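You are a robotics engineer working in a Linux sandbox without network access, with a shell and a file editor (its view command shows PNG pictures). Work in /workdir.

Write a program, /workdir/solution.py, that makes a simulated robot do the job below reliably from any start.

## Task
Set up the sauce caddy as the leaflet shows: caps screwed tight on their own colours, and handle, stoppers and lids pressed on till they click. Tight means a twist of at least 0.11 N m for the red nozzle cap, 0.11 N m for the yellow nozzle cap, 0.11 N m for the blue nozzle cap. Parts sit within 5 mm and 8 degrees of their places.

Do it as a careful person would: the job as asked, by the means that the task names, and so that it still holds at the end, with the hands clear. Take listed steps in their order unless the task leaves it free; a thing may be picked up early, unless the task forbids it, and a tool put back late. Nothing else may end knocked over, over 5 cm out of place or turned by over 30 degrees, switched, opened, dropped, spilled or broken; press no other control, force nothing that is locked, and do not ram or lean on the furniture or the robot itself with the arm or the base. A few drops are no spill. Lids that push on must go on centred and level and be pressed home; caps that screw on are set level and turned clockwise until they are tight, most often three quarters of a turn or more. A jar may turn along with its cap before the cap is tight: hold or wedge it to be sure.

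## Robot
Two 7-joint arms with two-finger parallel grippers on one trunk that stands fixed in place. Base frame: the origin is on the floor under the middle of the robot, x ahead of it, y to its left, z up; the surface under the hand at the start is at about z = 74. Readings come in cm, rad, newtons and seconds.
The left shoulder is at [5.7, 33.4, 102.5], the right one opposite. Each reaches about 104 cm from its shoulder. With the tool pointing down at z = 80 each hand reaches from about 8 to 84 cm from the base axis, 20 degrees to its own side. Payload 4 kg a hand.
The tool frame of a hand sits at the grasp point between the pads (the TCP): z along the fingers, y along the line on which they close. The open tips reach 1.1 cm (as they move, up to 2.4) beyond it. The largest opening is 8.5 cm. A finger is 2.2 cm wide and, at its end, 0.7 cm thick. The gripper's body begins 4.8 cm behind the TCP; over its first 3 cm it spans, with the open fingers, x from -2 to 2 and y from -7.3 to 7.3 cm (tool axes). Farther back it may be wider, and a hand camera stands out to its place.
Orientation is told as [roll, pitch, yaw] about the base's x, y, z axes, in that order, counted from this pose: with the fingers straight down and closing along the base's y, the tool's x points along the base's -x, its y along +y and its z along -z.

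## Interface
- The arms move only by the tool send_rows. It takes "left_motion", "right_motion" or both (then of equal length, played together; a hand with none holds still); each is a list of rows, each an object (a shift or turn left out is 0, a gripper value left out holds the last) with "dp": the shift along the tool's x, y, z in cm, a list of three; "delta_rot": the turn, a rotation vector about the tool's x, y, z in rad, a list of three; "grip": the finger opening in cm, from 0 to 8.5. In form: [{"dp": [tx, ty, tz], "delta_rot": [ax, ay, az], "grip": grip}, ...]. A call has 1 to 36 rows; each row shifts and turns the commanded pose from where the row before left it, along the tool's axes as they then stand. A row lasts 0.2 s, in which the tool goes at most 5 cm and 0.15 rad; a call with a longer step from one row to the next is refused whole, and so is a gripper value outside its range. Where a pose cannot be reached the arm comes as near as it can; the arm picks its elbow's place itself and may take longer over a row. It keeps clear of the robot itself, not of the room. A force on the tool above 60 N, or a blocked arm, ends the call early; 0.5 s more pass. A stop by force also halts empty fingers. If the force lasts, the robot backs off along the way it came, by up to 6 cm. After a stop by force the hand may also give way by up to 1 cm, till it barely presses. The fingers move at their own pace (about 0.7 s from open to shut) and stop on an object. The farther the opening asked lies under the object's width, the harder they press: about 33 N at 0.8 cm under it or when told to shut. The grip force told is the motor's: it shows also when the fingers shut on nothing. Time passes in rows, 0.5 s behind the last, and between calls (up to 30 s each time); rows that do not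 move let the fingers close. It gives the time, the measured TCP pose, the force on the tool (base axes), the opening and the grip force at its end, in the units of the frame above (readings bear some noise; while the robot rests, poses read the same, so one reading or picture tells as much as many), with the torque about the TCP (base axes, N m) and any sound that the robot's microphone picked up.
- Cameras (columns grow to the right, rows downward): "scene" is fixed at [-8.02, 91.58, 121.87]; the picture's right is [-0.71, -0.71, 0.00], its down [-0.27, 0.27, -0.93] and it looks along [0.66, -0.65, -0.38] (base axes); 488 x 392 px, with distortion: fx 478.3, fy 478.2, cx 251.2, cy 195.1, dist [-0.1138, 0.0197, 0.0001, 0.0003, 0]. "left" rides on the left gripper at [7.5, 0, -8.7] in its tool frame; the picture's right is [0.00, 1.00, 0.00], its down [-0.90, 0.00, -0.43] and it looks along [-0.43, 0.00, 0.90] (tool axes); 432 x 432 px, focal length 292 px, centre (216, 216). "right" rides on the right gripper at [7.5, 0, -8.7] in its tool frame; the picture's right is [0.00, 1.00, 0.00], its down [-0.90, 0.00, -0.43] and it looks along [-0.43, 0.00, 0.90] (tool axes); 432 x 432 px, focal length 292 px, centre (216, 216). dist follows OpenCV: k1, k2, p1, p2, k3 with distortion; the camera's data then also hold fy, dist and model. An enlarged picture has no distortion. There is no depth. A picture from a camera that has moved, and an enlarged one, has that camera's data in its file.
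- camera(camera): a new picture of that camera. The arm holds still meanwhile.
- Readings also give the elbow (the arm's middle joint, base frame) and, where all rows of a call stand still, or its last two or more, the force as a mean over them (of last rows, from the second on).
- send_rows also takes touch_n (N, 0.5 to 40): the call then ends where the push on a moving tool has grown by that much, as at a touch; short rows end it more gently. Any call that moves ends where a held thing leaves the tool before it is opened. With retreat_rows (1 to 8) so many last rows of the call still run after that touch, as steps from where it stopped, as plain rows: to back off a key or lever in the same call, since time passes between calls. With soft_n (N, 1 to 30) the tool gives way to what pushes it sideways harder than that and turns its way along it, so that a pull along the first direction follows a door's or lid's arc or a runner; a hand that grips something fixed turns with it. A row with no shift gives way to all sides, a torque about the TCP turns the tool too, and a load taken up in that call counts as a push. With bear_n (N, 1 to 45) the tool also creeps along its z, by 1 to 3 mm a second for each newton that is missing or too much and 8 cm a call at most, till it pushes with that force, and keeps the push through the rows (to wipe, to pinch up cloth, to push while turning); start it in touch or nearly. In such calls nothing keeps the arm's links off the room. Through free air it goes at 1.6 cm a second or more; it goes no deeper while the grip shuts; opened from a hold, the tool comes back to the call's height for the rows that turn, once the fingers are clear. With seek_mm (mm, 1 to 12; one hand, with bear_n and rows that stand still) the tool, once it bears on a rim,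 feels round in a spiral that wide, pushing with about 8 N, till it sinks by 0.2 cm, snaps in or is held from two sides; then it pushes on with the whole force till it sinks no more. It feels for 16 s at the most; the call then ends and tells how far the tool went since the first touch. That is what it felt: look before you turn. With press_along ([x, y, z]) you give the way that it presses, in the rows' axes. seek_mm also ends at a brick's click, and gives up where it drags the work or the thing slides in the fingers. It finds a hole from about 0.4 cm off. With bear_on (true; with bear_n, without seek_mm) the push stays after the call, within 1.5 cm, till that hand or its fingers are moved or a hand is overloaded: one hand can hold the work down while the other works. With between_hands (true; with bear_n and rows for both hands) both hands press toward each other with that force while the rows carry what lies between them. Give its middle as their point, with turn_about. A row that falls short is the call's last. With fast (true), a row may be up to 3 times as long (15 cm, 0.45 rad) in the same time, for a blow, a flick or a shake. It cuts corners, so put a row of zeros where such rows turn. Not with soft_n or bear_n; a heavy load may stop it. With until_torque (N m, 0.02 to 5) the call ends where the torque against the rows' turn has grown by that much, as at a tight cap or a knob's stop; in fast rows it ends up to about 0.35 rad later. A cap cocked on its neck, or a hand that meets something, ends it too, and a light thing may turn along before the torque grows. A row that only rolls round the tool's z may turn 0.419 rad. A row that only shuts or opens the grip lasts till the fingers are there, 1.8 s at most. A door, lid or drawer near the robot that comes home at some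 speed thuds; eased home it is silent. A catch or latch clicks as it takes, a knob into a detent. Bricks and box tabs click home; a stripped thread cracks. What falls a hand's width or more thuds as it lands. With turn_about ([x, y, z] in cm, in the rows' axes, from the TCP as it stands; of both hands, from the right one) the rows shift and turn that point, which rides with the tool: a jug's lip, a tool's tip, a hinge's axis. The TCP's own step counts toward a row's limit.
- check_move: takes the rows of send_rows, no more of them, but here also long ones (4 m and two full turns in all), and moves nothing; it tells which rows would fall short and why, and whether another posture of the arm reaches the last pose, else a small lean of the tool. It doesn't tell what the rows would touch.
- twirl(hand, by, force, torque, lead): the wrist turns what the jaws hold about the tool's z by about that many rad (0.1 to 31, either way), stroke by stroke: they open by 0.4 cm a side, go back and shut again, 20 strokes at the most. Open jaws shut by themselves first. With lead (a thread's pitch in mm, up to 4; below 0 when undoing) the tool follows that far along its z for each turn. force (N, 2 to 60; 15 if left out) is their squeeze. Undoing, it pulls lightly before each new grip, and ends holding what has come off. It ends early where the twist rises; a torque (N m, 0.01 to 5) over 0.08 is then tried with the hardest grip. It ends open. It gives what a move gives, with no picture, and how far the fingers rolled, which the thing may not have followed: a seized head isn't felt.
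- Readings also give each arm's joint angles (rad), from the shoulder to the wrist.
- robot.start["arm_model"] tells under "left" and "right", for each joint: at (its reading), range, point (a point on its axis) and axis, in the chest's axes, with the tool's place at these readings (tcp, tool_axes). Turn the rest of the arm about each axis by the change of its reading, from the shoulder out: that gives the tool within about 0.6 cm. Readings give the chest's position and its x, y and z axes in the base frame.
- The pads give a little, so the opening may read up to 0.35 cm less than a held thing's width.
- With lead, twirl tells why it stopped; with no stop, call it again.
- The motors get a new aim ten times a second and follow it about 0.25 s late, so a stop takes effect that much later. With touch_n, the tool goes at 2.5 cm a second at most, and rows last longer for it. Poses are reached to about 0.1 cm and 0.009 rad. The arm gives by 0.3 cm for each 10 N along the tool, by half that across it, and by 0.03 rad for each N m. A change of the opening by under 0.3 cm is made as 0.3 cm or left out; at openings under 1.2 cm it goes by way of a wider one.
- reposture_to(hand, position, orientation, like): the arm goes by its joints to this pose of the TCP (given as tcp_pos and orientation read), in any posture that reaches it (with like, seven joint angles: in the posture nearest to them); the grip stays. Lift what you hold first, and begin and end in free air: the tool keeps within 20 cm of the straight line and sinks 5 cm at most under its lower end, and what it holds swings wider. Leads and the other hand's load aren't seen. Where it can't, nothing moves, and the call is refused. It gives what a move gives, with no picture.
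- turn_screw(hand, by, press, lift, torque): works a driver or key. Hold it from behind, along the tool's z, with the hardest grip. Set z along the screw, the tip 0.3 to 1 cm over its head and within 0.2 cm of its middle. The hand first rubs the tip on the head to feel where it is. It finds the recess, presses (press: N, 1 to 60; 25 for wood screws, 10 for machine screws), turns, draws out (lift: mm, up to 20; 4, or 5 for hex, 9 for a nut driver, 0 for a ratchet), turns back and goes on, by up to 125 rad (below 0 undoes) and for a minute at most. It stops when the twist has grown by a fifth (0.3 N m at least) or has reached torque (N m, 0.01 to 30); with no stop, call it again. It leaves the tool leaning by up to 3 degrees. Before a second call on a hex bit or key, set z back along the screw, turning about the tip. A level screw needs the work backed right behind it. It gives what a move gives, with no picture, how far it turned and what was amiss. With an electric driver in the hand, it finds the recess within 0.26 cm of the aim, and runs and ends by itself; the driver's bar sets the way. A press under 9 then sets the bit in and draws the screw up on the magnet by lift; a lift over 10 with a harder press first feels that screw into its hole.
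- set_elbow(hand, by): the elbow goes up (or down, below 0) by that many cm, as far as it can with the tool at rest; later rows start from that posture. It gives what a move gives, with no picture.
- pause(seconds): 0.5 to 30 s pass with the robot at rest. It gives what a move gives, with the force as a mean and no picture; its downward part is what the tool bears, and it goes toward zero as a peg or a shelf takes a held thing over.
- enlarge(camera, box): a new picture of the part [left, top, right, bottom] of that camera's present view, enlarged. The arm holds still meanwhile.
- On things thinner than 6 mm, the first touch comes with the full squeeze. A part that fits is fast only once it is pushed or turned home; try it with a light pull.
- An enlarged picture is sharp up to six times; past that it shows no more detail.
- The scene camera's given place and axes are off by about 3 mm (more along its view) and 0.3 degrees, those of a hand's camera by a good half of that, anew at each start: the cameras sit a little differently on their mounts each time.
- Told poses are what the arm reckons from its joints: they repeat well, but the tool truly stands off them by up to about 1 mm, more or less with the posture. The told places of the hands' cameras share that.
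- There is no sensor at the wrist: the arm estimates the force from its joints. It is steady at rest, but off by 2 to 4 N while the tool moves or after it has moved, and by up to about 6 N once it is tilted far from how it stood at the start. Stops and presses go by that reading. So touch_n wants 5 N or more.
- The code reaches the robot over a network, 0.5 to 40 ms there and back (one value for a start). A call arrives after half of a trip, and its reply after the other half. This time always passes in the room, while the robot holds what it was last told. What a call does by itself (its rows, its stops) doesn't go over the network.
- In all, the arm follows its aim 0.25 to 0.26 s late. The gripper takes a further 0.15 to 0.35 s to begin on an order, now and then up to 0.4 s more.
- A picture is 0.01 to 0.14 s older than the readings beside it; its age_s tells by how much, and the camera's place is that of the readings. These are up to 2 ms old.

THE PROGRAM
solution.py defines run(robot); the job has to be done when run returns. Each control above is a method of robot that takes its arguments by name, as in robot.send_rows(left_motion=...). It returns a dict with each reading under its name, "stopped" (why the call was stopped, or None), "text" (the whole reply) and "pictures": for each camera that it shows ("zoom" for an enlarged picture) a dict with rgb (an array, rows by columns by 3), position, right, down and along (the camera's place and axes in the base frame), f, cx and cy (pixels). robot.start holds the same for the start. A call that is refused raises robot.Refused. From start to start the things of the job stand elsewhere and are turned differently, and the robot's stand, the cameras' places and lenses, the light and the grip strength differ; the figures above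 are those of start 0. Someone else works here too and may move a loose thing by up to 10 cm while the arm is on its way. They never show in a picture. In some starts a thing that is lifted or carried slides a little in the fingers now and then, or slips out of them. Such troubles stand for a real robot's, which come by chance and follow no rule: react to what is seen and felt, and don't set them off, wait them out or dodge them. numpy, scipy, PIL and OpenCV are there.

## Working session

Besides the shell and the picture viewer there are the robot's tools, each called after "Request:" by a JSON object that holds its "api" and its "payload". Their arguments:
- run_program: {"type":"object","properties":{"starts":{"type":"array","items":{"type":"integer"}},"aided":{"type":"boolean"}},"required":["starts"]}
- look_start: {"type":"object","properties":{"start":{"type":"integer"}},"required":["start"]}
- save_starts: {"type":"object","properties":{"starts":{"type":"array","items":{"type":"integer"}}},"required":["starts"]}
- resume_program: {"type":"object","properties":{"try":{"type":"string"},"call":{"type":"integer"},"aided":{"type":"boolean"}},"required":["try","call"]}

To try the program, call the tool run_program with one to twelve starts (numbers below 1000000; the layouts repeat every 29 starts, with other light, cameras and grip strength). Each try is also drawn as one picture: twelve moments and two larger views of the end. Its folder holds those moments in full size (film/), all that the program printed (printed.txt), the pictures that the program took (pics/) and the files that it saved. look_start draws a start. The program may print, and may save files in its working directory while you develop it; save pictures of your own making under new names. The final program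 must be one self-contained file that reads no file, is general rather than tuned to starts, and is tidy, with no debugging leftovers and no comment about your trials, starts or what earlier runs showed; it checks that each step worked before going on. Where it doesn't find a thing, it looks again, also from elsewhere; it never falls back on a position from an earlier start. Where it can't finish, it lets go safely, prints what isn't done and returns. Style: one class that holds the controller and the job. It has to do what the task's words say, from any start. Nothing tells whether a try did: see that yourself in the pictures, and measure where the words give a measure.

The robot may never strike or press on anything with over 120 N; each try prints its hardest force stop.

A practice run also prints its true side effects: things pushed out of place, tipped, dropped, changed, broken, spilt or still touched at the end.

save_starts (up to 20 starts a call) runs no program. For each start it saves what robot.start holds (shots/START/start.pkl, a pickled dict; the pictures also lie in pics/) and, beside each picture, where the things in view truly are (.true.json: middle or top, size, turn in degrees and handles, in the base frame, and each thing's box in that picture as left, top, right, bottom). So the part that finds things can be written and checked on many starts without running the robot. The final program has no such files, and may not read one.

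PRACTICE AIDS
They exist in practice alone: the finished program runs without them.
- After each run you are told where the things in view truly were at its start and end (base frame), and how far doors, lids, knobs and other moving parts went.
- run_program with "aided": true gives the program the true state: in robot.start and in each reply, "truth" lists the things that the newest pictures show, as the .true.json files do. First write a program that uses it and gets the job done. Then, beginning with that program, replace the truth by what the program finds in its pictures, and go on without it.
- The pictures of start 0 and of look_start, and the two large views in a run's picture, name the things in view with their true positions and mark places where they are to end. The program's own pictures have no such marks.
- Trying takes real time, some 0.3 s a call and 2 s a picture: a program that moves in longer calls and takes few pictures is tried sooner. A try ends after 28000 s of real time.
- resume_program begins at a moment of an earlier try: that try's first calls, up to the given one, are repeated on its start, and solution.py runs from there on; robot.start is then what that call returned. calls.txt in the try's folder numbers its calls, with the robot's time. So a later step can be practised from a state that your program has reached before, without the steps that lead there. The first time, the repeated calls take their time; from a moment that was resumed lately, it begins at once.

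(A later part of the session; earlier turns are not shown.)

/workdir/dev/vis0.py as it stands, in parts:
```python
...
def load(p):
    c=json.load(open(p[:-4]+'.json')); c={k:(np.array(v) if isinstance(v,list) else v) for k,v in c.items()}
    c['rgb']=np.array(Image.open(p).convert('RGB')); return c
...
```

```bash
cd /workdir; ls; ls dev runs; cat dev/core.py
```

```text
dev
pics
runs
shots
solution.py
start0
dev:
__pycache__
core.py
dv.py
lib0.py
lib1.py
sheet.py
vis0.py

runs:
002_start0
003_start0
004_start0
005_start0
006_start0
007_start0
008_start0
009_start0
from types import SimpleNamespace as Record

import cv2
import numpy as np
from scipy.spatial import ConvexHull
from scipy.spatial.transform import Rotation

X, Y, Z = np.eye(3)
TABLE, BOARD, FLOOR = 74.0, 74.8, 0.3


# ---------------------------------------------------------------- poses

def unit(v):
    return v / np.maximum(np.linalg.norm(v, axis=-1, keepdims=True), 1e-9)


def turn(vector):
    return cv2.Rodrigues(np.asarray(vector, float))[0]


def turn_vector(matrix):
    return Rotation.from_matrix(matrix).as_rotvec()


def pose(position=(0, 0, 0), axes=np.eye(3)):
    T = np.eye(4)
    T[:3, :3], T[:3, 3] = axes, position
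    return T


def inverse(T):
    return pose(-T[:3, :3].T @ T[:3, 3], T[:3, :3].T)


def apply(T, points):
    return np.asarray(points, float) @ T[:3, :3].T + T[:3, 3]


def nudged(T, step):
    """T shifted by step[:3] and turned about its own origin by step[3:]."""
    return pose(T[:3, 3] + step[:3], turn(step[3:]) @ T[:3, :3])


def offset(T, origin):
    """The step that nudges origin to T."""
    return np.r_[T[:3, 3] - origin[:3, 3], turn_vector(T[:3, :3] @ origin[:3, :3].T)]


# ---------------------------------------------------------------- shapes

def box(x, y, z):
    return np.array([(a, b, c) for a in x for b in y for c in z], float)


def ring(radius, z, count=16):
    angle = np.arange(count) * 2 * np.pi / count
    return np.c_[radius * np.cos(angle), radius * np.sin(angle), np.full(count, z)]


def solid(pieces):
    """A union of convex pieces, each given by its corners."""
    planes = [np.unique(ConvexHull(p).equations.round(5), axis=0) for p in pieces]
    corners = np.vstack(pieces)
    middle = (corners.min(0) + corners.max(0)) / 2
    return Record(planes=np.vstack(planes), starts=np.cumsum([0] + [len(p) for p in planes[:-1]]), corners=corners,
                  middle=middle, bound=np.linalg.norm(corners - middle, axis=1).max(), profile=None)


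def lathe(profile, breaks=()):
    """A round shape. Each entry (radius, height, colour) also colours the surface up to the next entry."""
    rz = np.array([p[:2] for p in profile], float)
    cuts = [0, *breaks, len(rz) - 1]
    shape = solid([np.vstack([ring(r, z) for r, z in rz[a:b + 1]]) for a, b in zip(cuts, cuts[1:])])
    shape.profile, shape.colours = rz, np.array([p[2] for p in profile[:-1]])
    shape.along = unit(np.diff(rz, axis=0))
    return shape


def plate(loops, thickness, colour, pieces):
    """A flat shape whose anticlockwise outline (and clockwise holes) lie in its y-z plane."""
    shape, edges = solid(pieces), []
    for loop in loops:
        points = np.c_[np.zeros(len(loop)), loop]
        for before, a, b in zip(np.roll(points, 1, 0), points, np.roll(points, -1, 0)):
            rim, rim_before = unit(np.cross(b - a, X)), unit(np.cross(a - before, X))
            half = X * thickness / 2
            edges += [(a + half, b + half, rim, X), (a - half, b - half, rim, -X)]
            if np.cross(a - before, b - a)[0] > 0:
                edges.append((a - half, a + half, rim, rim_before))
    samples = []
    for a, b, first, second in edges:
        count = int(np.linalg.norm(b - a) / 0.3 + 0.5)
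        samples += [(a + (b - a) * (i + 0.5) / count, unit(b - a), first, second) for i in range(count)]
    shape.edges, shape.colours = np.array(samples).transpose(1, 0, 2), np.array([colour])
    return shape


def mirrored(half):
    return half + [(-y, z) for y, z in half[::-1]]


def distance(shape, T, points):
    """A lower bound of each point's signed distance from the shape."""
    local = apply(inverse(T), points)
    height = local @ shape.planes[:, :3].T + shape.planes[:, 3]
    return np.maximum.reduceat(height, shape.starts, axis=1).min(1)


def blocked(shape, T, points, eye, grow=0.0):
    """Which of the points the shape, grown by a margin, hides from the eye."""
    back = inverse(T)
    local, source = apply(back, points), apply(back, eye)
    rays = unit(source - local)
    hidden = np.zeros(len(local), bool)
    near = np.linalg.norm(np.cross(shape.middle - local, rays), axis=1) < shape.bound + grow
    if near.any():
        height = local[near] @ shape.planes[:, :3].T + shape.planes[:, 3] - grow
        slope = (source - local[near]) @ shape.planes[:, :3].T
        at = -height / np.where(np.abs(slope) < 1e-9, 1e-9, slope)
        enter = np.maximum.reduceat(np.where(slope < 0, at, 0), shape.starts, axis=1)
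        leave = np.minimum.reduceat(np.where(slope >= 0, at, 1), shape.starts, axis=1)
        hidden[near] = (np.maximum(enter, 0) < np.minimum(leave, 1)).any(1)
    return hidden


def outline(shape, T, eye):
    """Points on the shape's contours and colour borders: places, tangents, outward ways and inner colours."""
    e = apply(inverse(T), eye)
    if shape.profile is None:
        points, tangents, first, second = shape.edges
        keep = (((e - points) * first).sum(1) > 0) != (((e - points) * second).sum(1) > 0)
        found = [(points[keep], tangents[keep], (first + second)[keep], np.repeat(shape.colours, keep.sum()))]
    else:
        found, rz, along = [], shape.profile, shape.along
        normals = along[:, ::-1] * (1, -1)
        for i in range(1, len(rz) - 1):
            radial = ring(1, 0, int(24 + 12 * rz[i, 0]))
            points, tangents = radial * rz[i, 0] + Z * rz[i, 1], radial[:, [1, 0, 2]] * (-1, 1, 0)
            below, above = (radial * n[0] + Z * n[1] for n in normals[i - 1:i + 1])
            low, high = ((e - points) * below).sum(1) > 0, ((e - points) * above).sum(1) > 0
            if normals[i - 1] @ along[i] < -1e-6:
                keep = low != high
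                found.append((points[keep], tangents[keep], (below + above)[keep], shape.colours[i - low[keep]]))
            if shape.colours[i - 1] != shape.colours[i]:
                side = i if shape.colours[i - 1] == "white" else i - 1
                outward = (radial * along[side, 0] + Z * along[side, 1]) * (-1 if side == i else 1)
                keep = np.minimum((unit(e - points) * below).sum(1), (unit(e - points) * above).sum(1)) > 0.2
                found.append((points[keep], tangents[keep], outward[keep], np.repeat(shape.colours[side], keep.sum())))
        for (a, b, n, colour) in zip(rz, rz[1:], normals, shape.colours):
            cosine = (a[0] - n[1] * (e[2] - a[1]) / n[0]) / max(np.hypot(*e[:2]), 1e-6) if abs(n[0]) > 0.05 else 1
            count = int(np.linalg.norm(b - a) / 0.25 + 0.5)
            if abs(cosine) < 1 and count:
                for angle in np.arctan2(e[1], e[0]) + np.arccos(cosine) * np.array([1, -1]):
                    basis = np.array([[np.cos(angle), np.sin(angle), 0], Z])
                    points = (a + (b - a) * (np.arange(count)[:, None] + 0.5) / count) @ basis
                    found.append((points, np.tile(unit(b - a) @ basis, (count, 1)), np.tile(n @ basis, (count, 1)),
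                                  np.repeat(colour, count)))
    points, tangents, outward, colours = (np.concatenate(column) for column in zip(*found))
    points = apply(T, points)
    keep = ~blocked(shape, T, points + 0.15 * unit(eye - points), eye, -0.03)
    return points[keep], tangents[keep] @ T[:3, :3].T, outward[keep] @ T[:3, :3].T, colours[keep]


def bottle_shape(body, label):
    return lathe([(0, 0, body), (2.3, 0, body), (2.5, 0.25, body), (2.5, 4.7, label), (2.5, 8.6, body),
                  (2.25, 9.7, body), (1.55, 10.3, "white"), (1.55, 11.7, "white"), (1.42, 11.9, "white"),
                  (0, 11.9, "")], [6])


def cap_shape(colour):
    return lathe([(r, z, colour) for r, z in [(0, 0), (1.88, 0), (1.88, 1.7), (1.72, 1.85), (0.55, 1.85),
                                              (0.42, 3.7), (0.25, 4.2), (0, 4.2)]], [4])


def stopper_shape(colour):
    return lathe([(r, z, colour) for r, z in [(0, 0), (0.85, 0), (0.85, 1.75), (0.65, 2.0), (0, 2.0)]])


def jar_shape(colour):
    return lathe([(0, 0, colour), (2.3, 0, colour), (2.45, 0.2, colour), (2.45, 3.5, "white"), (2.45, 5.0, colour),
                  (2.45, 5.4, colour), (2.15, 5.6, colour), (2.15, 6.65, colour), (2.05, 6.8, colour), (0, 6.8, "")], [6])


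def lid_shape(colour):
    return lathe([(r, z, colour) for r, z in [(0, 0), (2.53, 0), (2.53, 1.4), (1.5, 1.55), (0, 1.6)]])


def tray_shape(w=6.05, l=9.05, h=4.3):
    wall = 0.25
    pieces = [box((-w, w), (-l, l), (0, FLOOR))]
    for s in (1, -1):
        pieces += [box((s * w, s * (w - wall)), (-l, l), (0, h)), box((-w, w), (s * l, s * (l - wall)), (0, h))]
    return plate([mirrored([(l, 0), (l, h)])], 2 * w, "teal", pieces)


SHAKER = lathe([(r, z, "steel") for r, z in [(0, 0), (2.1, 0), (2.25, 0.2), (2.25, 6.6), (2.3, 6.65), (2.3, 7.9),
                                             (2.05, 8.45), (1.2, 8.72), (0, 8.8)]])
DIVIDER = plate([mirrored([(5.55, 0), (5.7, 0.3), (5.7, 4), (0.57, 4), (0.37, 3.6), (0.37, 2)])], 0.4, "orange",
                [box((-0.2, 0.2), (-5.7, 5.7), (0, 4))])
HANDLE = plate([mirrored([(2.48, 0), (2.68, 0.35), (2.68, 2.05), (3.22, 2.05), (3.22, 0.35), (3.42, 0), (8.55, 0),
                          (8.7, 0.3), (8.7, 4), (6, 4), (4.6, 8), (4.6, 12.4)]), mirrored([(3.6, 10.9), (3.6, 8)])],
               0.6, "black", [box((-0.3, 0.3), (-8.7, 8.7), (0, 4)), box((-0.3, 0.3), (-4.6, 4.6), (10.9, 12.4)),
                              np.vstack([box((-0.3, 0.3), (-6, 6), (4,)), box((-0.3, 0.3), (-4.6, 4.6), (8,))]),
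                              box((-0.3, 0.3), (3.6, 4.6), (8, 10.9)), box((-0.3, 0.3), (-4.6, -3.6), (8, 10.9))])


def tip_reach(opening):
    """How far the finger tips stand beyond the TCP."""
    return np.sqrt(5.75 ** 2 - (opening / 2 - 0.57) ** 2) - 3.3


def gripper_pieces(opening):
    w, tip = opening / 2, tip_reach(opening)
    knuckle = 6.9 - 0.02 * (opening - 3.8) ** 2
    finger = [box((-1.1, 1.1), (w, w + 0.7), (tip - 3.75, tip)),
              box((-0.75, 0.75), (w + 0.6, w + 1.35), (tip - 4.2, tip - 0.6)),
              np.vstack([box((-1.8, 1.8), (w + 0.2, w + 1.4), (tip - 3.8, tip - 4.8)), box((-2, 2), (0.6, 2.1), (-7.8,))]),
              np.vstack([box((-1.35, 1.35), (w + 1.2,), (tip - 4.1,)), box((-1.35, 1.35), (w + 3.4,), (tip - 4.7, tip - 5.5)),
                         box((-1.0, 1.0), (3.0, knuckle), (-8.3,)), box((-1.0, 1.0), (knuckle + 0.3,), (tip - 9.6,))])]
    return finger + [p * (1, -1, 1) for p in finger] + [
        np.vstack([box((-1.6, 1.6), (-2, 2), (-4.8,)), box((-2, 2), (-4.3, 4.3), (-8, -10))]),
        np.vstack([ring(3.8, -9.9), ring(3.8, -14), ring(4.7, -16), ring(4.7, -34)]),
        box((-5.6, -3), (-1.7, 1.7), (-8.2, -12.5))]


# ---------------------------------------------------------------- pictures

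HUES = {"red": (3, 11, 0.42), "orange": (23, 9, 0.42), "tan": (32, 10, 0.35), "yellow": (50, 9, 0.5),
        "green": (118, 32, 0.25), "teal": (183, 18, 0.25), "blue": (219, 14, 0.35), "pink": (336, 13, 0.2)}


def ramp(value, start, end):
    return np.clip((value - start) / (end - start), 0, 1)


def likeness(pixels, colour):
    """How much each white-balanced pixel looks like the colour, from 0 to 1."""
    hue, saturation, value = np.moveaxis(cv2.cvtColor(pixels, cv2.COLOR_RGB2HSV), -1, 0)
    if colour == "white":
        return ramp(saturation, 0.35, 0.2) * ramp(value, 0.35, 0.5)
    if colour == "steel":
        return ramp(saturation, 0.45, 0.3) * ramp(value, 0.1, 0.2)
    if colour in ("black", "brown"):
        return ramp(value, 0.55, 0.4) * ramp(saturation * value, 0.17, 0.11)
    middle, width, least = HUES[colour]
    away = np.abs((hue - middle + 180) % 360 - 180)
    return ramp(away, width + 5, width - 2) * ramp(saturation, least - 0.08, least + 0.05) * ramp(value, 0.05, 0.1)


def project(view, points):
    local = (np.asarray(points, float) - view.T[:3, 3]) @ view.T[:3, :3]
    return local[..., :2] / np.maximum(local[..., 2:], 1e-3) * view.f + view.centre


def sample(image, at):
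    at = at.astype(np.float32)
    return cv2.remap(image, at[..., 0], at[..., 1], cv2.INTER_LINEAR, borderMode=cv2.BORDER_REPLICATE)


def find_edges(view, shape, T, reach, others=()):
    """Seeks the shape's visible outline in the picture, up to reach cm from where the pose T puts it.

    Returns the points, the gradients of their shifts (pixels per cm), the shifts seen and the trust in each.
    """
    eye = view.T[:3, 3]
    points, tangents, outward, colours = outline(shape, T, eye)
    local = apply(inverse(view.T), points)
    at = project(view, points)
    keep = (local[:, 2] > 2) & (at > 3).all(1) & (at < np.array(view.image.shape[1::-1]) - 4).all(1)
    keep[keep] = ~blocked(view.gripper, view.tool, points[keep], eye, 0.08)
    for other, place in others:
        keep[keep] = ~blocked(other, place, points[keep] + 0.5 * unit(eye - points[keep]), eye, 0.03)
    points, tangents, outward, colours, local, at = (a[keep] for a in (points, tangents, outward, colours, local, at))
    if not len(points):
        return points, points, np.zeros(0), np.zeros(0)
    across = np.cross(points - eye, tangents)
    across *= np.sign((across * outward).sum(1, keepdims=True)) + 1e-9
    across /= np.maximum(np.linalg.norm((across @ view.T[:3, :3])[:, :2], axis=1, keepdims=True), 1e-9)
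    normal, gradient = (across @ view.T[:3, :3])[:, :2], across * view.f / local[:, 2:]
    span = int(np.clip(reach * view.f / np.median(local[:, 2]), 2.5, 45) + 0.5)
    steps = np.arange(-span - 4, span + 5)
    line = at[:, None] + steps[None, :, None] * normal[:, None]
    side = normal[:, None, ::-1] * (1.2, -1.2)
    strip = (sample(view.image, line - side) + sample(view.image, line) + sample(view.image, line + side)) / 3
    inside = np.zeros(strip.shape[:2])
    for colour in set(colours):
        inside[colours == colour] = likeness(strip[colours == colour], colour)

    def shifted(values, by):
        return values[:, 3 + by:values.shape[1] - 3 + by]

    change = shifted(strip, 1) - shifted(strip, -1) + 0.5 * (shifted(strip, 2) - shifted(strip, -2))
    contrast = np.sqrt((change ** 2).sum(2) - 0.6 * change.sum(2) ** 2 / 3)
    before, after = (shifted(inside, -2) + shifted(inside, -3)) / 2, (shifted(inside, 2) + shifted(inside, 3)) / 2
    after[colours == "steel"] = 0
    trust = (contrast ** 2 / (contrast ** 2 + 0.07 ** 2) * (0.05 + 0.95 * before) * (1 - 0.7 * after))[:, 1:-1]
    low, mid, high = contrast[:, :-2], contrast[:, 1:-1], contrast[:, 2:]
    trust = trust * ((mid >= low) & (mid > high))
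    best = (trust * np.exp(-0.8 * (steps[4:-4] / span) ** 2)).argmax(1)
    rows = np.arange(len(best))
    low, mid, high = low[rows, best], mid[rows, best], high[rows, best]
    fine = np.clip(0.5 * (high - low) / np.maximum(2 * mid - low - high, 1e-6), -0.5, 0.5)
    return points, gradient, best - span + fine, trust[rows, best]
```

```bash
cd /workdir; cat dev/dv.py; cat dev/lib0.py; cat dev/lib1.py; cat solution.py; cat /tmp/cal.py
```

```text
import sys,json,glob,pickle
sys.path.insert(0,'/workdir/dev')
from core import *
from PIL import Image
_a=unit(np.array([-.4312,0,.9023])); MOUNT=pose((7.5,0,-8.7),np.c_[Y,np.cross(_a,Y),_a])
def loadview(p,opening=8.53,fix=np.zeros(6),wb=None):
    c=json.load(open(p[:-4]+'.json')); rgb=np.array(Image.open(p).convert('RGB'))
    u,_,vt=np.linalg.svd(np.c_[c['right'],c['down'],c['along']]); T=pose(c['position'],u@vt)
    v=Record(T0=T,T=T@nudged(np.eye(4),fix),f=c['f'],centre=np.array([c['cx'],c['cy']])-.5,rgb=rgb,tool=T@inverse(MOUNT),gripper=solid(gripper_pieces(opening)),name=p)
    v.image=(rgb/(np.array([175,180,178.]) if wb is None else wb)).astype(np.float32)
    return v
def draw(v,things,scale=2,edges=None):
    im=cv2.resize(v.rgb,None,fx=scale,fy=scale,interpolation=cv2.INTER_CUBIC); im=(255*(im/255.)**.75).astype(np.uint8)
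    for shape,T in things:
        P=outline(shape,T,v.T[:3,3])[0]
        P=P[~blocked(v.gripper,v.tool,P,v.T[:3,3],.08)]
        for u in project(v,P):
            if np.abs(u).max()<2000: cv2.circle(im,tuple((((u+.5)*scale-.5)*16).astype(int)),14,(255,255,0),-1,cv2.LINE_AA,4)
    return im
def grid(ims,cols):
    h=max(i.shape[0] for i in ims);w=max(i.shape[1] for i in ims)
    W=np.zeros((h*((len(ims)+cols-1)//cols),w*cols,3),np.uint8)
    for k,i in enumerate(ims): W[k//cols*h:k//cols*h+i.shape[0],k%cols*w:k%cols*w+i.shape[1]]=i
    return Image.fromarray(W)
def up(x,y,yaw=0,z=BOARD): return pose((x,y,z),turn(Z*np.radians(yaw)))
def fit1(views,shape,T,sig,reaches=(.6,.4,.2,.1,.1),others=()):
    T0=T.copy(); sig=np.array(sig,float)
    for reach in reaches:
        H=np.diag(sig**-2.); g=-offset(T,T0)/sig**2
        for v in views:
            P,a,d,w=find_edges(v,shape,T,reach,others)
            if len(P)<3: continue
            J=np.c_[a,np.cross(P-T[:3,3],a)]; sc=max(.7,reach*np.linalg.norm(a,axis=1).mean()/3); w=w/(1+(d/sc)**2)
            H+=J.T@(J*w[:,None]); g+=J.T@(w*d)
        T=nudged(T,np.linalg.solve(H,g))
    return T
def fit_profile(insts,prof,breaks,ties,sig=.08,reaches=(.3,.2,.15,.1,.08,.06,.06,.06)):
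    """insts: [views, colours map, T, pose sigma, others]; ties: groups of vertices sharing a radius"""
    rz=np.array([p[:2] for p in prof],float); rz0=rz.copy(); m=len(rz); T0=[i[2].copy() for i in insts]
    B=[]
    for i in range(1,m-1):
        g=[t for t in ties if i in t]
        if g and g[0][0]!=i: continue
        b=np.zeros((m,2)); b[g[0] if g else [i],0]=1; B.append(b)
    for i in range(2,m):
        if rz[i,1]==rz[i-1,1]: B[-1][i,1]=1; continue
        b=np.zeros((m,2)); b[i,1]=1; B.append(b)
    B=np.array(B); x=np.zeros(len(B)); n=len(B)+6*len(insts)
    for reach in reaches:
        H=np.zeros((n,n)); g=np.zeros(n); res=[]
        for k,(views,cm,T,_,oth) in enumerate(insts):
            s=lathe([(r,z,cm.get(p[2],p[2])) for (r,z),p in zip(rz,prof)],breaks)
            for v in views:
                P,a,d,w=find_edges(v,s,T,reach,oth)
                if len(P)<3: continue
                l=apply(inverse(T),P); q=np.c_[np.hypot(l[:,0],l[:,1]),l[:,2]]; al=a@T[:3,:3]
                arz=np.c_[(al[:,:2]*unit(l[:,:2])).sum(1),al[:,2]]
                seg=np.diff(rz,axis=0); t=np.clip(((q[:,None]-rz[:-1])*seg).sum(2)/(seg**2).sum(1),0,1)
                j=np.linalg.norm(rz[:-1]+t[...,None]*seg-q[:,None],axis=2).argmin(1); t=t[np.arange(len(j)),j]
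                J=np.zeros((len(P),n)); J[:,:len(B)]=((B[:,j]*(1-t)[:,None]+B[:,j+1]*t[:,None])*arz).sum(2).T
                J[:,len(B)+6*k:len(B)+6*k+6]=np.c_[a,np.cross(P-T[:3,3],a)]
                px=np.linalg.norm(a,axis=1).mean(); sc=max(.7,reach*px/3); w=w/(1+(d/sc)**2)/(.5+(.025*px)**2)
                H+=J.T@(J*w[:,None]); g+=J.T@(w*d); res.append(round(float(np.sqrt((w*d*d).sum()/w.sum())/px),3))
        xs=np.r_[x,np.concatenate([offset(i[2],t) for i,t in zip(insts,T0)])]; sg=np.r_[np.full(len(B),sig),np.concatenate([i[3] for i in insts])]
        dx=np.linalg.solve(H+np.diag(sg**-2.),g-xs/sg**2); x+=dx[:len(B)]; rz=rz0+np.tensordot(x,B,1)
        for k,i in enumerate(insts): i[2]=nudged(i[2],dx[len(B)+6*k:][:6])
    print([(round(float(r),2),round(float(z),2)) for r,z in rz],'res',np.median(res)); 
    return rz
import numpy as np, pickle, time
from scipy.spatial.transform import Rotation as Rot
R0=np.diag([-1.,1,-1])
def rpy(r=0,p=0,y=0): return Rot.from_euler('xyz',[r,p,y]).as_matrix()@R0
class B:
    def __init__(s,robot):
        s.r=robot; s.st=dict(robot.start); s.pics=[]
    def upd(s,r):
        s.st.update(r); return r
    def pose(s,h):
        return np.array(s.st[h+'_tcp_pos']), rpy(*s.st[h+'_orientation'])
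    def rows(s,p0,Ra,p1,Rb,step=4.5,rot=0.14,grip=None):
        rv=Rot.from_matrix(Ra.T@Rb).as_rotvec()
        n=max(1,int(np.ceil(max(np.linalg.norm(p1-p0)/step,np.linalg.norm(rv)/rot))))
        out=[];R=Ra
        for i in range(n):
            row={'dp':(R.T@(p1-p0)/n).tolist(),'delta_rot':(rv/n).tolist()}
            if grip is not None: row['grip']=grip
            out.append(row); R=R@Rot.from_rotvec(rv/n).as_matrix()
        return out
    def go(s,h,p,R=None,step=4.5,grip=None,**k):
        p0,Ra=s.pose(h)
        if R is None: R=Ra
        rows=s.rows(p0,Ra,np.array(p,float),R,step,grip=grip)
        for i in range(0,len(rows),36):
            r=s.upd(s.r.send_rows(**{h+'_motion':rows[i:i+36]},**k))
        p1,R1=s.pose(h)
        print('go',h,np.round(p,2),'err',np.round(p1-p,2),np.round(Rot.from_matrix(R1@R.T).as_rotvec(),3),r['stopped'],'t',r['time_s'],'q',r[h+'_joint angles'],'F',r[h+'_force'], list(r.get('pictures',{})))
        return r
    def look(s,h,target,dist,az,el,zoom=None):
        # camera looks at target from azimuth az (direction of view), el = angle below the horizon
        az,el=np.radians([az,el])
        pitch=-(np.pi/2-el-np.arctan2(.4323,.9018))
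        R=rpy(0,pitch,az)
        along=R@np.array([-.4323,0,.9018])
        c=np.array(target)-along*dist
        s.go(h,c-R@np.array([7.5,0,-8.7]),R)
        r=s.r.camera(camera=h)
        if zoom:
            for z in zoom: s.r.enlarge(camera=h,box=z)
import numpy as np, re
from lib0 import *
class C(B):
    def show(s,h,r,tag):
        extra=[l for l in r['text'].split('\n') if not re.match(r'(time_s|left_|right_|chest|left joints|right joints)',l)]
        p,R=s.pose(h)
        print(f"{tag}: t{r['time_s']} p{np.round(p,2)} o{np.round(np.degrees(r[h+'_orientation']),1)} F{r[h+'_force']} M{r[h+'_torque']} w{r[h+'_gripper_width']} g{r[h+'_finger_force']}",' | '.join(e[:170] for e in extra))
    def go(s,h,p,yaw=None,step=4.5,grip=None,tag=None,**k):
        p0,Ra=s.pose(h); R=Ra if yaw is None else rpy(0,0,np.radians(yaw))
        rows=s.rows(p0,Ra,np.array(p,float),R,step,grip=grip)
        for i in range(0,len(rows),36): r=s.upd(s.r.send_rows(**{h+'_motion':rows[i:i+36]},**k))
        if tag or r['stopped'] or np.linalg.norm(s.pose(h)[0]-p)>.3: s.show(h,r,tag or 'go!')
        return r
    def raw(s,h,rows,tag,**k):
        r=s.upd(s.r.send_rows(**{h+'_motion':rows},**k))
        if tag: s.show(h,r,tag)
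        return r
    def grip(s,h,w,tag=None): return s.raw(h,[{'grip':w}],tag)
    def fine(s,h,p,yaw): s.go(h,p,yaw); s.go(h,p,yaw)
th=11.48; a=np.radians(th); ex=np.array([np.cos(a),np.sin(a),0]); ey=np.array([-np.sin(a),np.cos(a),0]); ez=np.array([0,0,1.])
def tray(x,y,z): return np.array([59.455,10.234,75.1])+x*ex+y*ey+z*ez
def tip(w): return np.sqrt(5.75**2-(w/2-.57)**2)-3.3
import sys; sys.path.insert(0,'/workdir/dev')
from lib1 import *
def run(robot):
    b=C(robot); h='left'
    def tr():
        t={x['name']:x for x in robot.camera(camera=h)['truth']}
        c,s=t['blue nozzle cap'],t['sweet soy sauce bottle']
        return f"cap {c['yaw']} z{c['centre'][2]} bottle {s['yaw']} rel {(c['yaw']-s['yaw'])%360}"
    b.upd(robot.pause(seconds=.5))
    p,_=b.pose(h); p=p+[-.38,.2,0]
    b.go(h,p,th+25); b.upd(robot.pause(seconds=.5))
    b.go(h,p-4*ez,step=.4,touch_n=6)
    b.raw(h,[{}]*5,None,bear_n=8); z=b.pose(h)[0][2]
    print(tr())
    def regrip(z):
        b.raw(h,[{}]*4,None,bear_n=2); b.raw(h,[{'grip':4.4},{}],None)
        p=b.pose(h)[0]; b.go(h,[p[0],p[1],z],th+25); b.grip(h,0)
    for k in range(6):
        r=b.raw(h,[{}]*3+[{'delta_rot':[0,0,.0875]}]*10+[{},{}],None,bear_n=20)
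        print(k,r['left_torque'][2],b.pose(h)[0],tr()); regrip(z-.04*k)
    for N in (10,10,20,30,44):
        b.raw(h,[{}]*4,None,bear_n=N); print('N',N,b.st['left_force'],b.st['left_torque'][2])
        for j in range(5):
            r=b.raw(h,[{'delta_rot':[0,0,.0875]}]*2+[{},{}],None,bear_n=N)
            print('  ',r['left_force'][2],r['left_torque'][2],round(np.degrees(r['left_orientation'][2]),1),tr(),r['stopped'] or '',[l for l in r['text'].split('\n') if 'sound' in l or 'crack' in l or 'heard' in l])
        regrip(z-.3)
    print(tr())
    b.grip(h,4.4)
    b.go(h,b.pose(h)[0]+8*ez)
import sys; sys.path.insert(0,'/workdir/dev')
from dv import *
D='runs/005_start0/pics/'; E='runs/003_start0/pics/'
L=[D+f'{n:03d}_left.png' for n in (4,8,11,15,19,22)]+[E+'012_left.png',E+'015_left.png',E+'013_zoom.png',E+'016_zoom.png',D+'023_zoom.png']
Rr=[D+f'{n:03d}_right.png' for n in (28,32,42,45)]+[E+'020_right.png',E+'024_right.png']
views=[(0,loadview(p)) for p in L]+[(1,loadview(p)) for p in Rr]
dims=np.array([6.05,9.05,4.3])
objs=[[tray_shape(*dims),up(59.2,10.3,12),[1,1,.01,.001,.001,1]],[HANDLE,up(69.6,-14.7,12),[.05,.05,.01,.02,.02,.01]],[DIVIDER,up(73.5,-6.3,12),[.05,.05,.01,.02,.02,.01]],[DIVIDER,up(76.5,-21,12),[.05,.05,.01,.02,.02,.01]],
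 [stopper_shape('red'),up(50.1,4.9),[.04,.04,.01,.001,.001,.001]],[cap_shape('yellow'),up(43.7,18.1),[.04,.04,.01,.001,.001,.001]],[jar_shape('green'),up(52.4,-8.6),[.04,.04,.01,.001,.001,.001]],
 [bottle_shape('brown','blue'),up(52.5,23.3),[.04,.04,.01,.001,.001,.001]],[jar_shape('pink'),up(64.5,-17.3),[.04,.04,.01,.001,.001,.001]]]
T0=[o[1] for o in objs]
no,nv=len(objs),len(views); n=6*no+12+6*nv+3
fix=np.zeros((2,6)); per=np.zeros((nv,6))
for it,reach in enumerate([1,.8,.5,.3,.2,.15,.1,.1,.1]):
    H=np.zeros((n,n)); g=np.zeros(n); res=[]
    for k,(c,v) in enumerate(views):
        v.T=v.T0@nudged(np.eye(4),fix[c]+per[k])
        for i,(s,T,_) in enumerate(objs):
            P,a,d,w=find_edges(v,s,T,reach,[(o[0],o[1]) for j,o in enumerate(objs) if j!=i])
            if len(P)<3: continue
            J=np.zeros((len(P),n)); J[:,6*i:6*i+6]=np.c_[a,np.cross(P-T[:3,3],a)]
            Jc=-np.c_[a@v.T[:3,:3],np.cross(P-v.T[:3,3],a)@v.T[:3,:3]]
            J[:,6*no+6*c:6*no+6*c+6]=Jc; J[:,6*no+12+6*k:6*no+18+6*k]=Jc
            if i==0:
                l=apply(inverse(T),P); J[:,-3:]=(a@T[:3,:3])*np.c_[l[:,0]/dims[0],l[:,1]/dims[1],l[:,2]/dims[2]]
            sc=max(.7,reach*np.linalg.norm(a,axis=1).mean()/3)
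            w=w/(1+(d/sc)**2)*(1 if i==0 else .2)
            H+=J.T@(J*w[:,None]); g+=J.T@(w*d)
            if i==0: res.append(round(float(np.sqrt((w*d*d).sum()/w.sum())),2))
    x=np.r_[np.concatenate([offset(o[1],t) for o,t in zip(objs,T0)]),fix.ravel(),per.ravel(),0,0,0]
    sig=np.r_[np.concatenate([o[2] for o in objs]),np.tile([.2]*3+[.005]*3,2),np.tile([.04]*3+[.001]*3,nv),1,1,1]
    dx=np.linalg.solve(H+np.diag(sig**-2.),g-x/sig**2)
    for i,o in enumerate(objs): o[1]=nudged(o[1],dx[6*i:6*i+6])
    fix+=dx[6*no:6*no+12].reshape(2,6); per+=dx[6*no+12:-3].reshape(nv,6); dims+=dx[-3:]; objs[0][0]=tray_shape(*dims)
np.set_printoptions(precision=3,suppress=True,linewidth=150)
print(res,dims); print(fix*[1,1,1,57.3,57.3,57.3]); print(per*[1,1,1,57.3,57.3,57.3])
for o,t in zip(objs,T0): print(offset(o[1],t)*[1,1,1,57.3,57.3,57.3])
pickle.dump((fix,objs[0][1]),open('/tmp/fix0.pkl','wb'))
grid([draw(views[k][1],[o[:2] for o in objs],1.5) for k in (0,2,7,11,15,16)],3).save('/tmp/a.png')
```

View /workdir/start0/pics/000_scene.png

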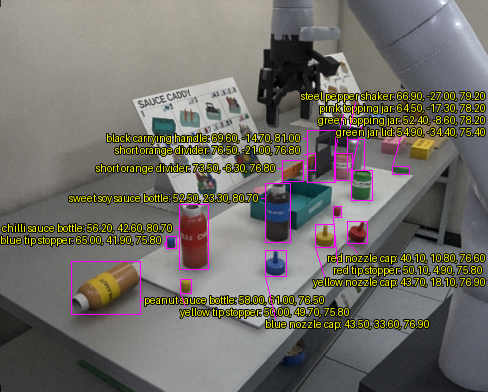

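```bash
cd /workdir; ls shots/0 shots/0/pics; python3 -c "
import json
d=json.load(open('shots/0/pics/000_scene.true.json'))
print(json.dumps(d)[:2500])
"; ls runs/009_start0 runs/009_start0/*/ | head -40
```

```text
shots/0:
pics
start.pkl

shots/0/pics:
000_left.json
000_left.png
000_left.true.json
000_right.json
000_right.png
000_right.true.json
000_scene.json
000_scene.png
000_scene.true.json
{"time_s": 0.0, "things": [{"name": "short orange divider", "centre": [73.5, -6.3, 76.8], "size": [11.4, 0.4, 4.0], "yaw": -78.0, "tilt": 0, "foot_top_z": [74.8, 78.8], "box": [282, 160, 303, 181]}, {"name": "short orange divider", "centre": [76.5, -21.0, 76.8], "size": [11.4, 0.4, 4.0], "yaw": -78.0, "tilt": 0, "foot_top_z": [74.8, 78.8], "box": [307, 153, 315, 170]}, {"name": "chilli sauce bottle", "centre": [56.2, 42.6, 80.7], "size": [5.0, 5.0, 11.9], "yaw": 176.0, "tilt": 0, "foot_top_z": [74.8, 86.7], "box": [179, 204, 208, 269]}, {"name": "peanut sauce bottle", "centre": [58.0, 61.0, 76.5], "size": [5.0, 5.0, 11.9], "yaw": 12.0, "tilt": 90, "foot_top_z": [73.1, 79.8], "box": [71, 261, 140, 314]}, {"name": "sweet soy sauce bottle", "centre": [52.5, 23.3, 80.7], "size": [5.0, 5.0, 11.9], "yaw": -32.0, "tilt": 0, "foot_top_z": [74.8, 86.7], "box": [265, 183, 290, 242]}, {"name": "green topping jar", "centre": [52.4, -8.6, 78.2], "size": [4.9, 4.9, 6.8], "yaw": -112.0, "tilt": 0, "foot_top_z": [74.8, 81.6], "box": [351, 170, 372, 200]}, {"name": "pink topping jar", "centre": [64.5, -17.3, 78.2], "size": [4.9, 4.9, 6.8], "yaw": -157.0, "tilt": 0, "foot_top_z": [74.8, 81.6], "box": [334, 153, 352, 180]}, {"name": "steel pepper shaker", "centre": [66.9, -27.0, 79.2], "size": [4.6, 4.6, 8.8], "yaw": 90.0, "tilt": 0, "foot_top_z": [74.8, 83.6], "box": [347, 139, 364, 170]}, {"name":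 "black carrying handle", "centre": [69.6, -14.7, 81.0], "size": [17.4, 0.6, 12.4], "yaw": -78.0, "tilt": 0, "foot_top_z": [74.8, 87.2], "handles": [[69.6, -14.7, 86.4]], "box": [307, 130, 335, 182]}, {"name": "red nozzle cap", "centre": [40.1, 10.8, 76.6], "size": [3.8, 3.8, 4.2], "yaw": -121.0, "tilt": 18, "foot_top_z": [73.7, 79.4], "box": [347, 221, 367, 243]}, {"name": "red tip stopper", "centre": [50.1, 4.9, 75.8], "size": [1.7, 1.7, 2.0], "yaw": -8.0, "tilt": 0, "foot_top_z": [74.8, 76.8], "box": [333, 206, 341, 217]}, {"name": "yellow nozzle cap", "centre": [43.7, 18.1, 76.9], "size": [3.8, 3.8, 4.2], "yaw": 10.0, "tilt": 0, "foot_top_z": [74.8, 79.0], "box": [315, 224, 334, 247]}, {"name": "yellow tip stopper", "centre": [50.0, 49.7, 75.8], "size": [1.7, 1.7, 2.0], "yaw": 8.0, "tilt": 0, "foot_top_z": [74.8, 76.8], "box": [180, 279, 191, 293]}, {"name": "blue nozzle cap", "centre": [43.5, 33.6, 76.9], "size": [3.8, 3.8, 4.2], "yaw": 74.0, "tilt": 0, "foot_top_z": [74.8, 79.0], "box": [265, 250, 286, 276]}, {"name": "blue tip stopper", "centre": [65.0, 41.9, 75.8], "size":
runs/009_start0:
calls.txt
film
film.png
pics
printed.txt
solution.py

runs/009_start0/film/:
00_128s.png
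01_137s.png
02_147s.png
03_166s.png
04_176s.png
05_186s.png
06_196s.png
07_207s.png
08_219s.png
09_244s.png
10_258s.png
11_265s.png

runs/009_start0/pics/:
113_left.json
113_left.png
119_left.json
119_left.png
122_left.json
122_left.png
129_left.json
129_left.png
136_left.json
136_left.png
143_left.json
143_left.png
150_left.json
150_left.png
157_left.json
157_left.png
164_left.json
```

```bash
cd /workdir; python3 -c "
import pickle
s=pickle.load(open('shots/0/start.pkl','rb'))
print(s.keys()); print(s['arm_model']); print(s['text'][:1500])
for k,v in s['pictures'].items(): print(k,{a:(b if a!='rgb' else b.shape) for a,b in v.items()})
"
```

```text
dict_keys(['stopped', 'text', 'time_s', 'left_tcp_pos', 'left_orientation', 'left_force', 'left_torque', 'left_gripper_width', 'left_finger_force', 'left_joint angles', 'left_elbow', 'right_tcp_pos', 'right_orientation', 'right_force', 'right_torque', 'right_gripper_width', 'right_finger_force', 'right_joint angles', 'right_elbow', 'chest position', 'chest axes', 'pictures', 'arm_model'])
{'left': {'at': [-0.60929, 0.68068, -1.39417, 1.55055, 0.67213, 1.47515, 2.32949], 'range': [[-3.05433, 3.05433], [-2.19911, 2.19911], [-3.05433, 3.05433], [0.03491, 2.53073], [-3.05433, 3.05433], [-2.04204, 2.04204], [-3.05433, 3.05433]], 'point': [[6.0, 33.0, -12.84], [5.69, 33.44, 0.0], [16.19, 41.54, 16.35], [26.71, 48.75, 33.09], [40.66, 33.33, 31.51], [47.91, 25.68, 30.51], [47.91, 25.66, 13.76]], 'axis': [[0.0, 0.0, -1.0], [-0.5723, 0.8201, 0.0], [0.5161, 0.3602, 0.7771], [0.5268, 0.5819, -0.6196], [0.6857, -0.7217, -0.0948], [0.725, 0.6887, 0.0004], [0.0008, -0.0001, -1.0]], 'slides': [False, False, False, False, False, False, False], 'tcp': [47.92, 25.66, -0.44], 'tool_axes': [[-1.0, -0.001, -0.0008], [-0.001, 1.0, -0.0001], [0.0008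, -0.0001, -1.0]]}, 'right': {'at': [-0.02199, 0.34872, -0.67684, 1.50814, 0.22113, 1.3631, 2.47086], 'range': [[-3.05433, 3.05433], [-2.19911, 2.19911], [-3.05433, 3.05433], [0.03491, 2.53073], [-3.05433, 3.05433], [-2.04204, 2.04204], [-3.05433, 3.05433]], 'point': [[6.0, -33.0, -12.84], [5.99, -33.54, 0.0], [13.16, -34.33, 19.77], [19.98, -33.99, 39.68], [35.59, -20.8, 35.5], [43.69, -14.34, 33.31], [43.68, -14.35, 16.56]], 'axis': [[0.0, 0.0, 1.0], [0.022, 0.9998, 0.0], [-0.3416, 0.0075, -0.9398], [-0.5713, 0.7923, 0.214], [-0.7662, -0.6084, 0.207], [-0.6219, 0.7831, -0.0007], [0.0002, 0.001, 1.0]], 'slides': [False, False, False, False, False, False, False], 'tcp': [43.68, -14.36, 2.36], 'tool_axes': [[-1.0, -0.0004, 0.0002], [-0.0004, 1.0, -0.001], [-0.0002, -0.001, -1.0]]}}
time_s: 0.0
left_tcp_pos: [47.93, 25.66, 102.04]
left_orientation: [0.0, 0.0, 0.002]
left_force: [0.0, 0.0, 0.0]
left_torque: [0.0, 0.0, 0.0]
left_gripper_width: 8.53
left_finger_force: 0.0
left_joint angles: [-0.609, 0.681, -1.395, 1.55, 0.672, 1.475, 2.33]
left_elbow: [26.71, 48.81, 135.6]
right_tcp_pos: [43.67, -14.36, 104.85]
right_orientation: [-0.002, 0.0, 0.0]
right_force: [0.0, 0.0, 0.0]
right_torque: [0.0, 0.0, 0.0]
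right_gripper_width: 8.53
right_finger_force: 0.0
right_joint angles: [-0.023, 0.349, -0.677, 1.508, 0.222, 1.363, 2.471]
right_elbow: [20.02, -34.0, 142.19]
chest position: [0.0, -0.02, 102.48]
chest axes: [[1.0, 0.0003, 0.0], [-0.0003, 1.0, 0.0], [0.0, 0.0, 1.0]]
scene {'position': array([ -8.02,  91.58, 121.87]), 'right': array([-0.7051, -0.7091,  0.    ]), 'down': array([-0.2695,  0.268 , -0.925 ]), 'along': array([ 0.6559, -0.6522, -0.3801]), 'f': 478.3, 'cx': 251.2, 'cy': 195.1, 'fy': 478.2, 'dist': array([-1.138e-01,  1.970e-02,  1.000e-04,  3.000e-04,  0.000e+00]), 'model': 'radial', 'age_s': 0.09, 'rgb': (392, 488, 3)}
right {'position': array([ 36.2 , -14.33, 113.66]), 'right': array([-0.0012,  1.    , -0.001 ]), 'down': array([0.9023, 0.0015, 0.4311]), 'along': array([ 4.311e-01, -4.000e-04, -9.023e-01]), 'f': 292.0, 'cx': 216.0, 'cy': 216.0, 'age_s': 0.029, 'rgb': (432, 432, 3)}
left {'position': array([ 40.49,  25.71, 110.69]), 'right': array([-2.1e-03,  1.0e+00, -2.0e-04]), 'down': array([0.9018, 0.0019, 0.4323]), 'along': array([ 4.323e-01,  7.000e-04, -9.018e-01]), 'f': 292.0, 'cx': 216.0, 'cy': 216.0, 'age_s': 0.05, 'rgb': (432, 432, 3)}
```

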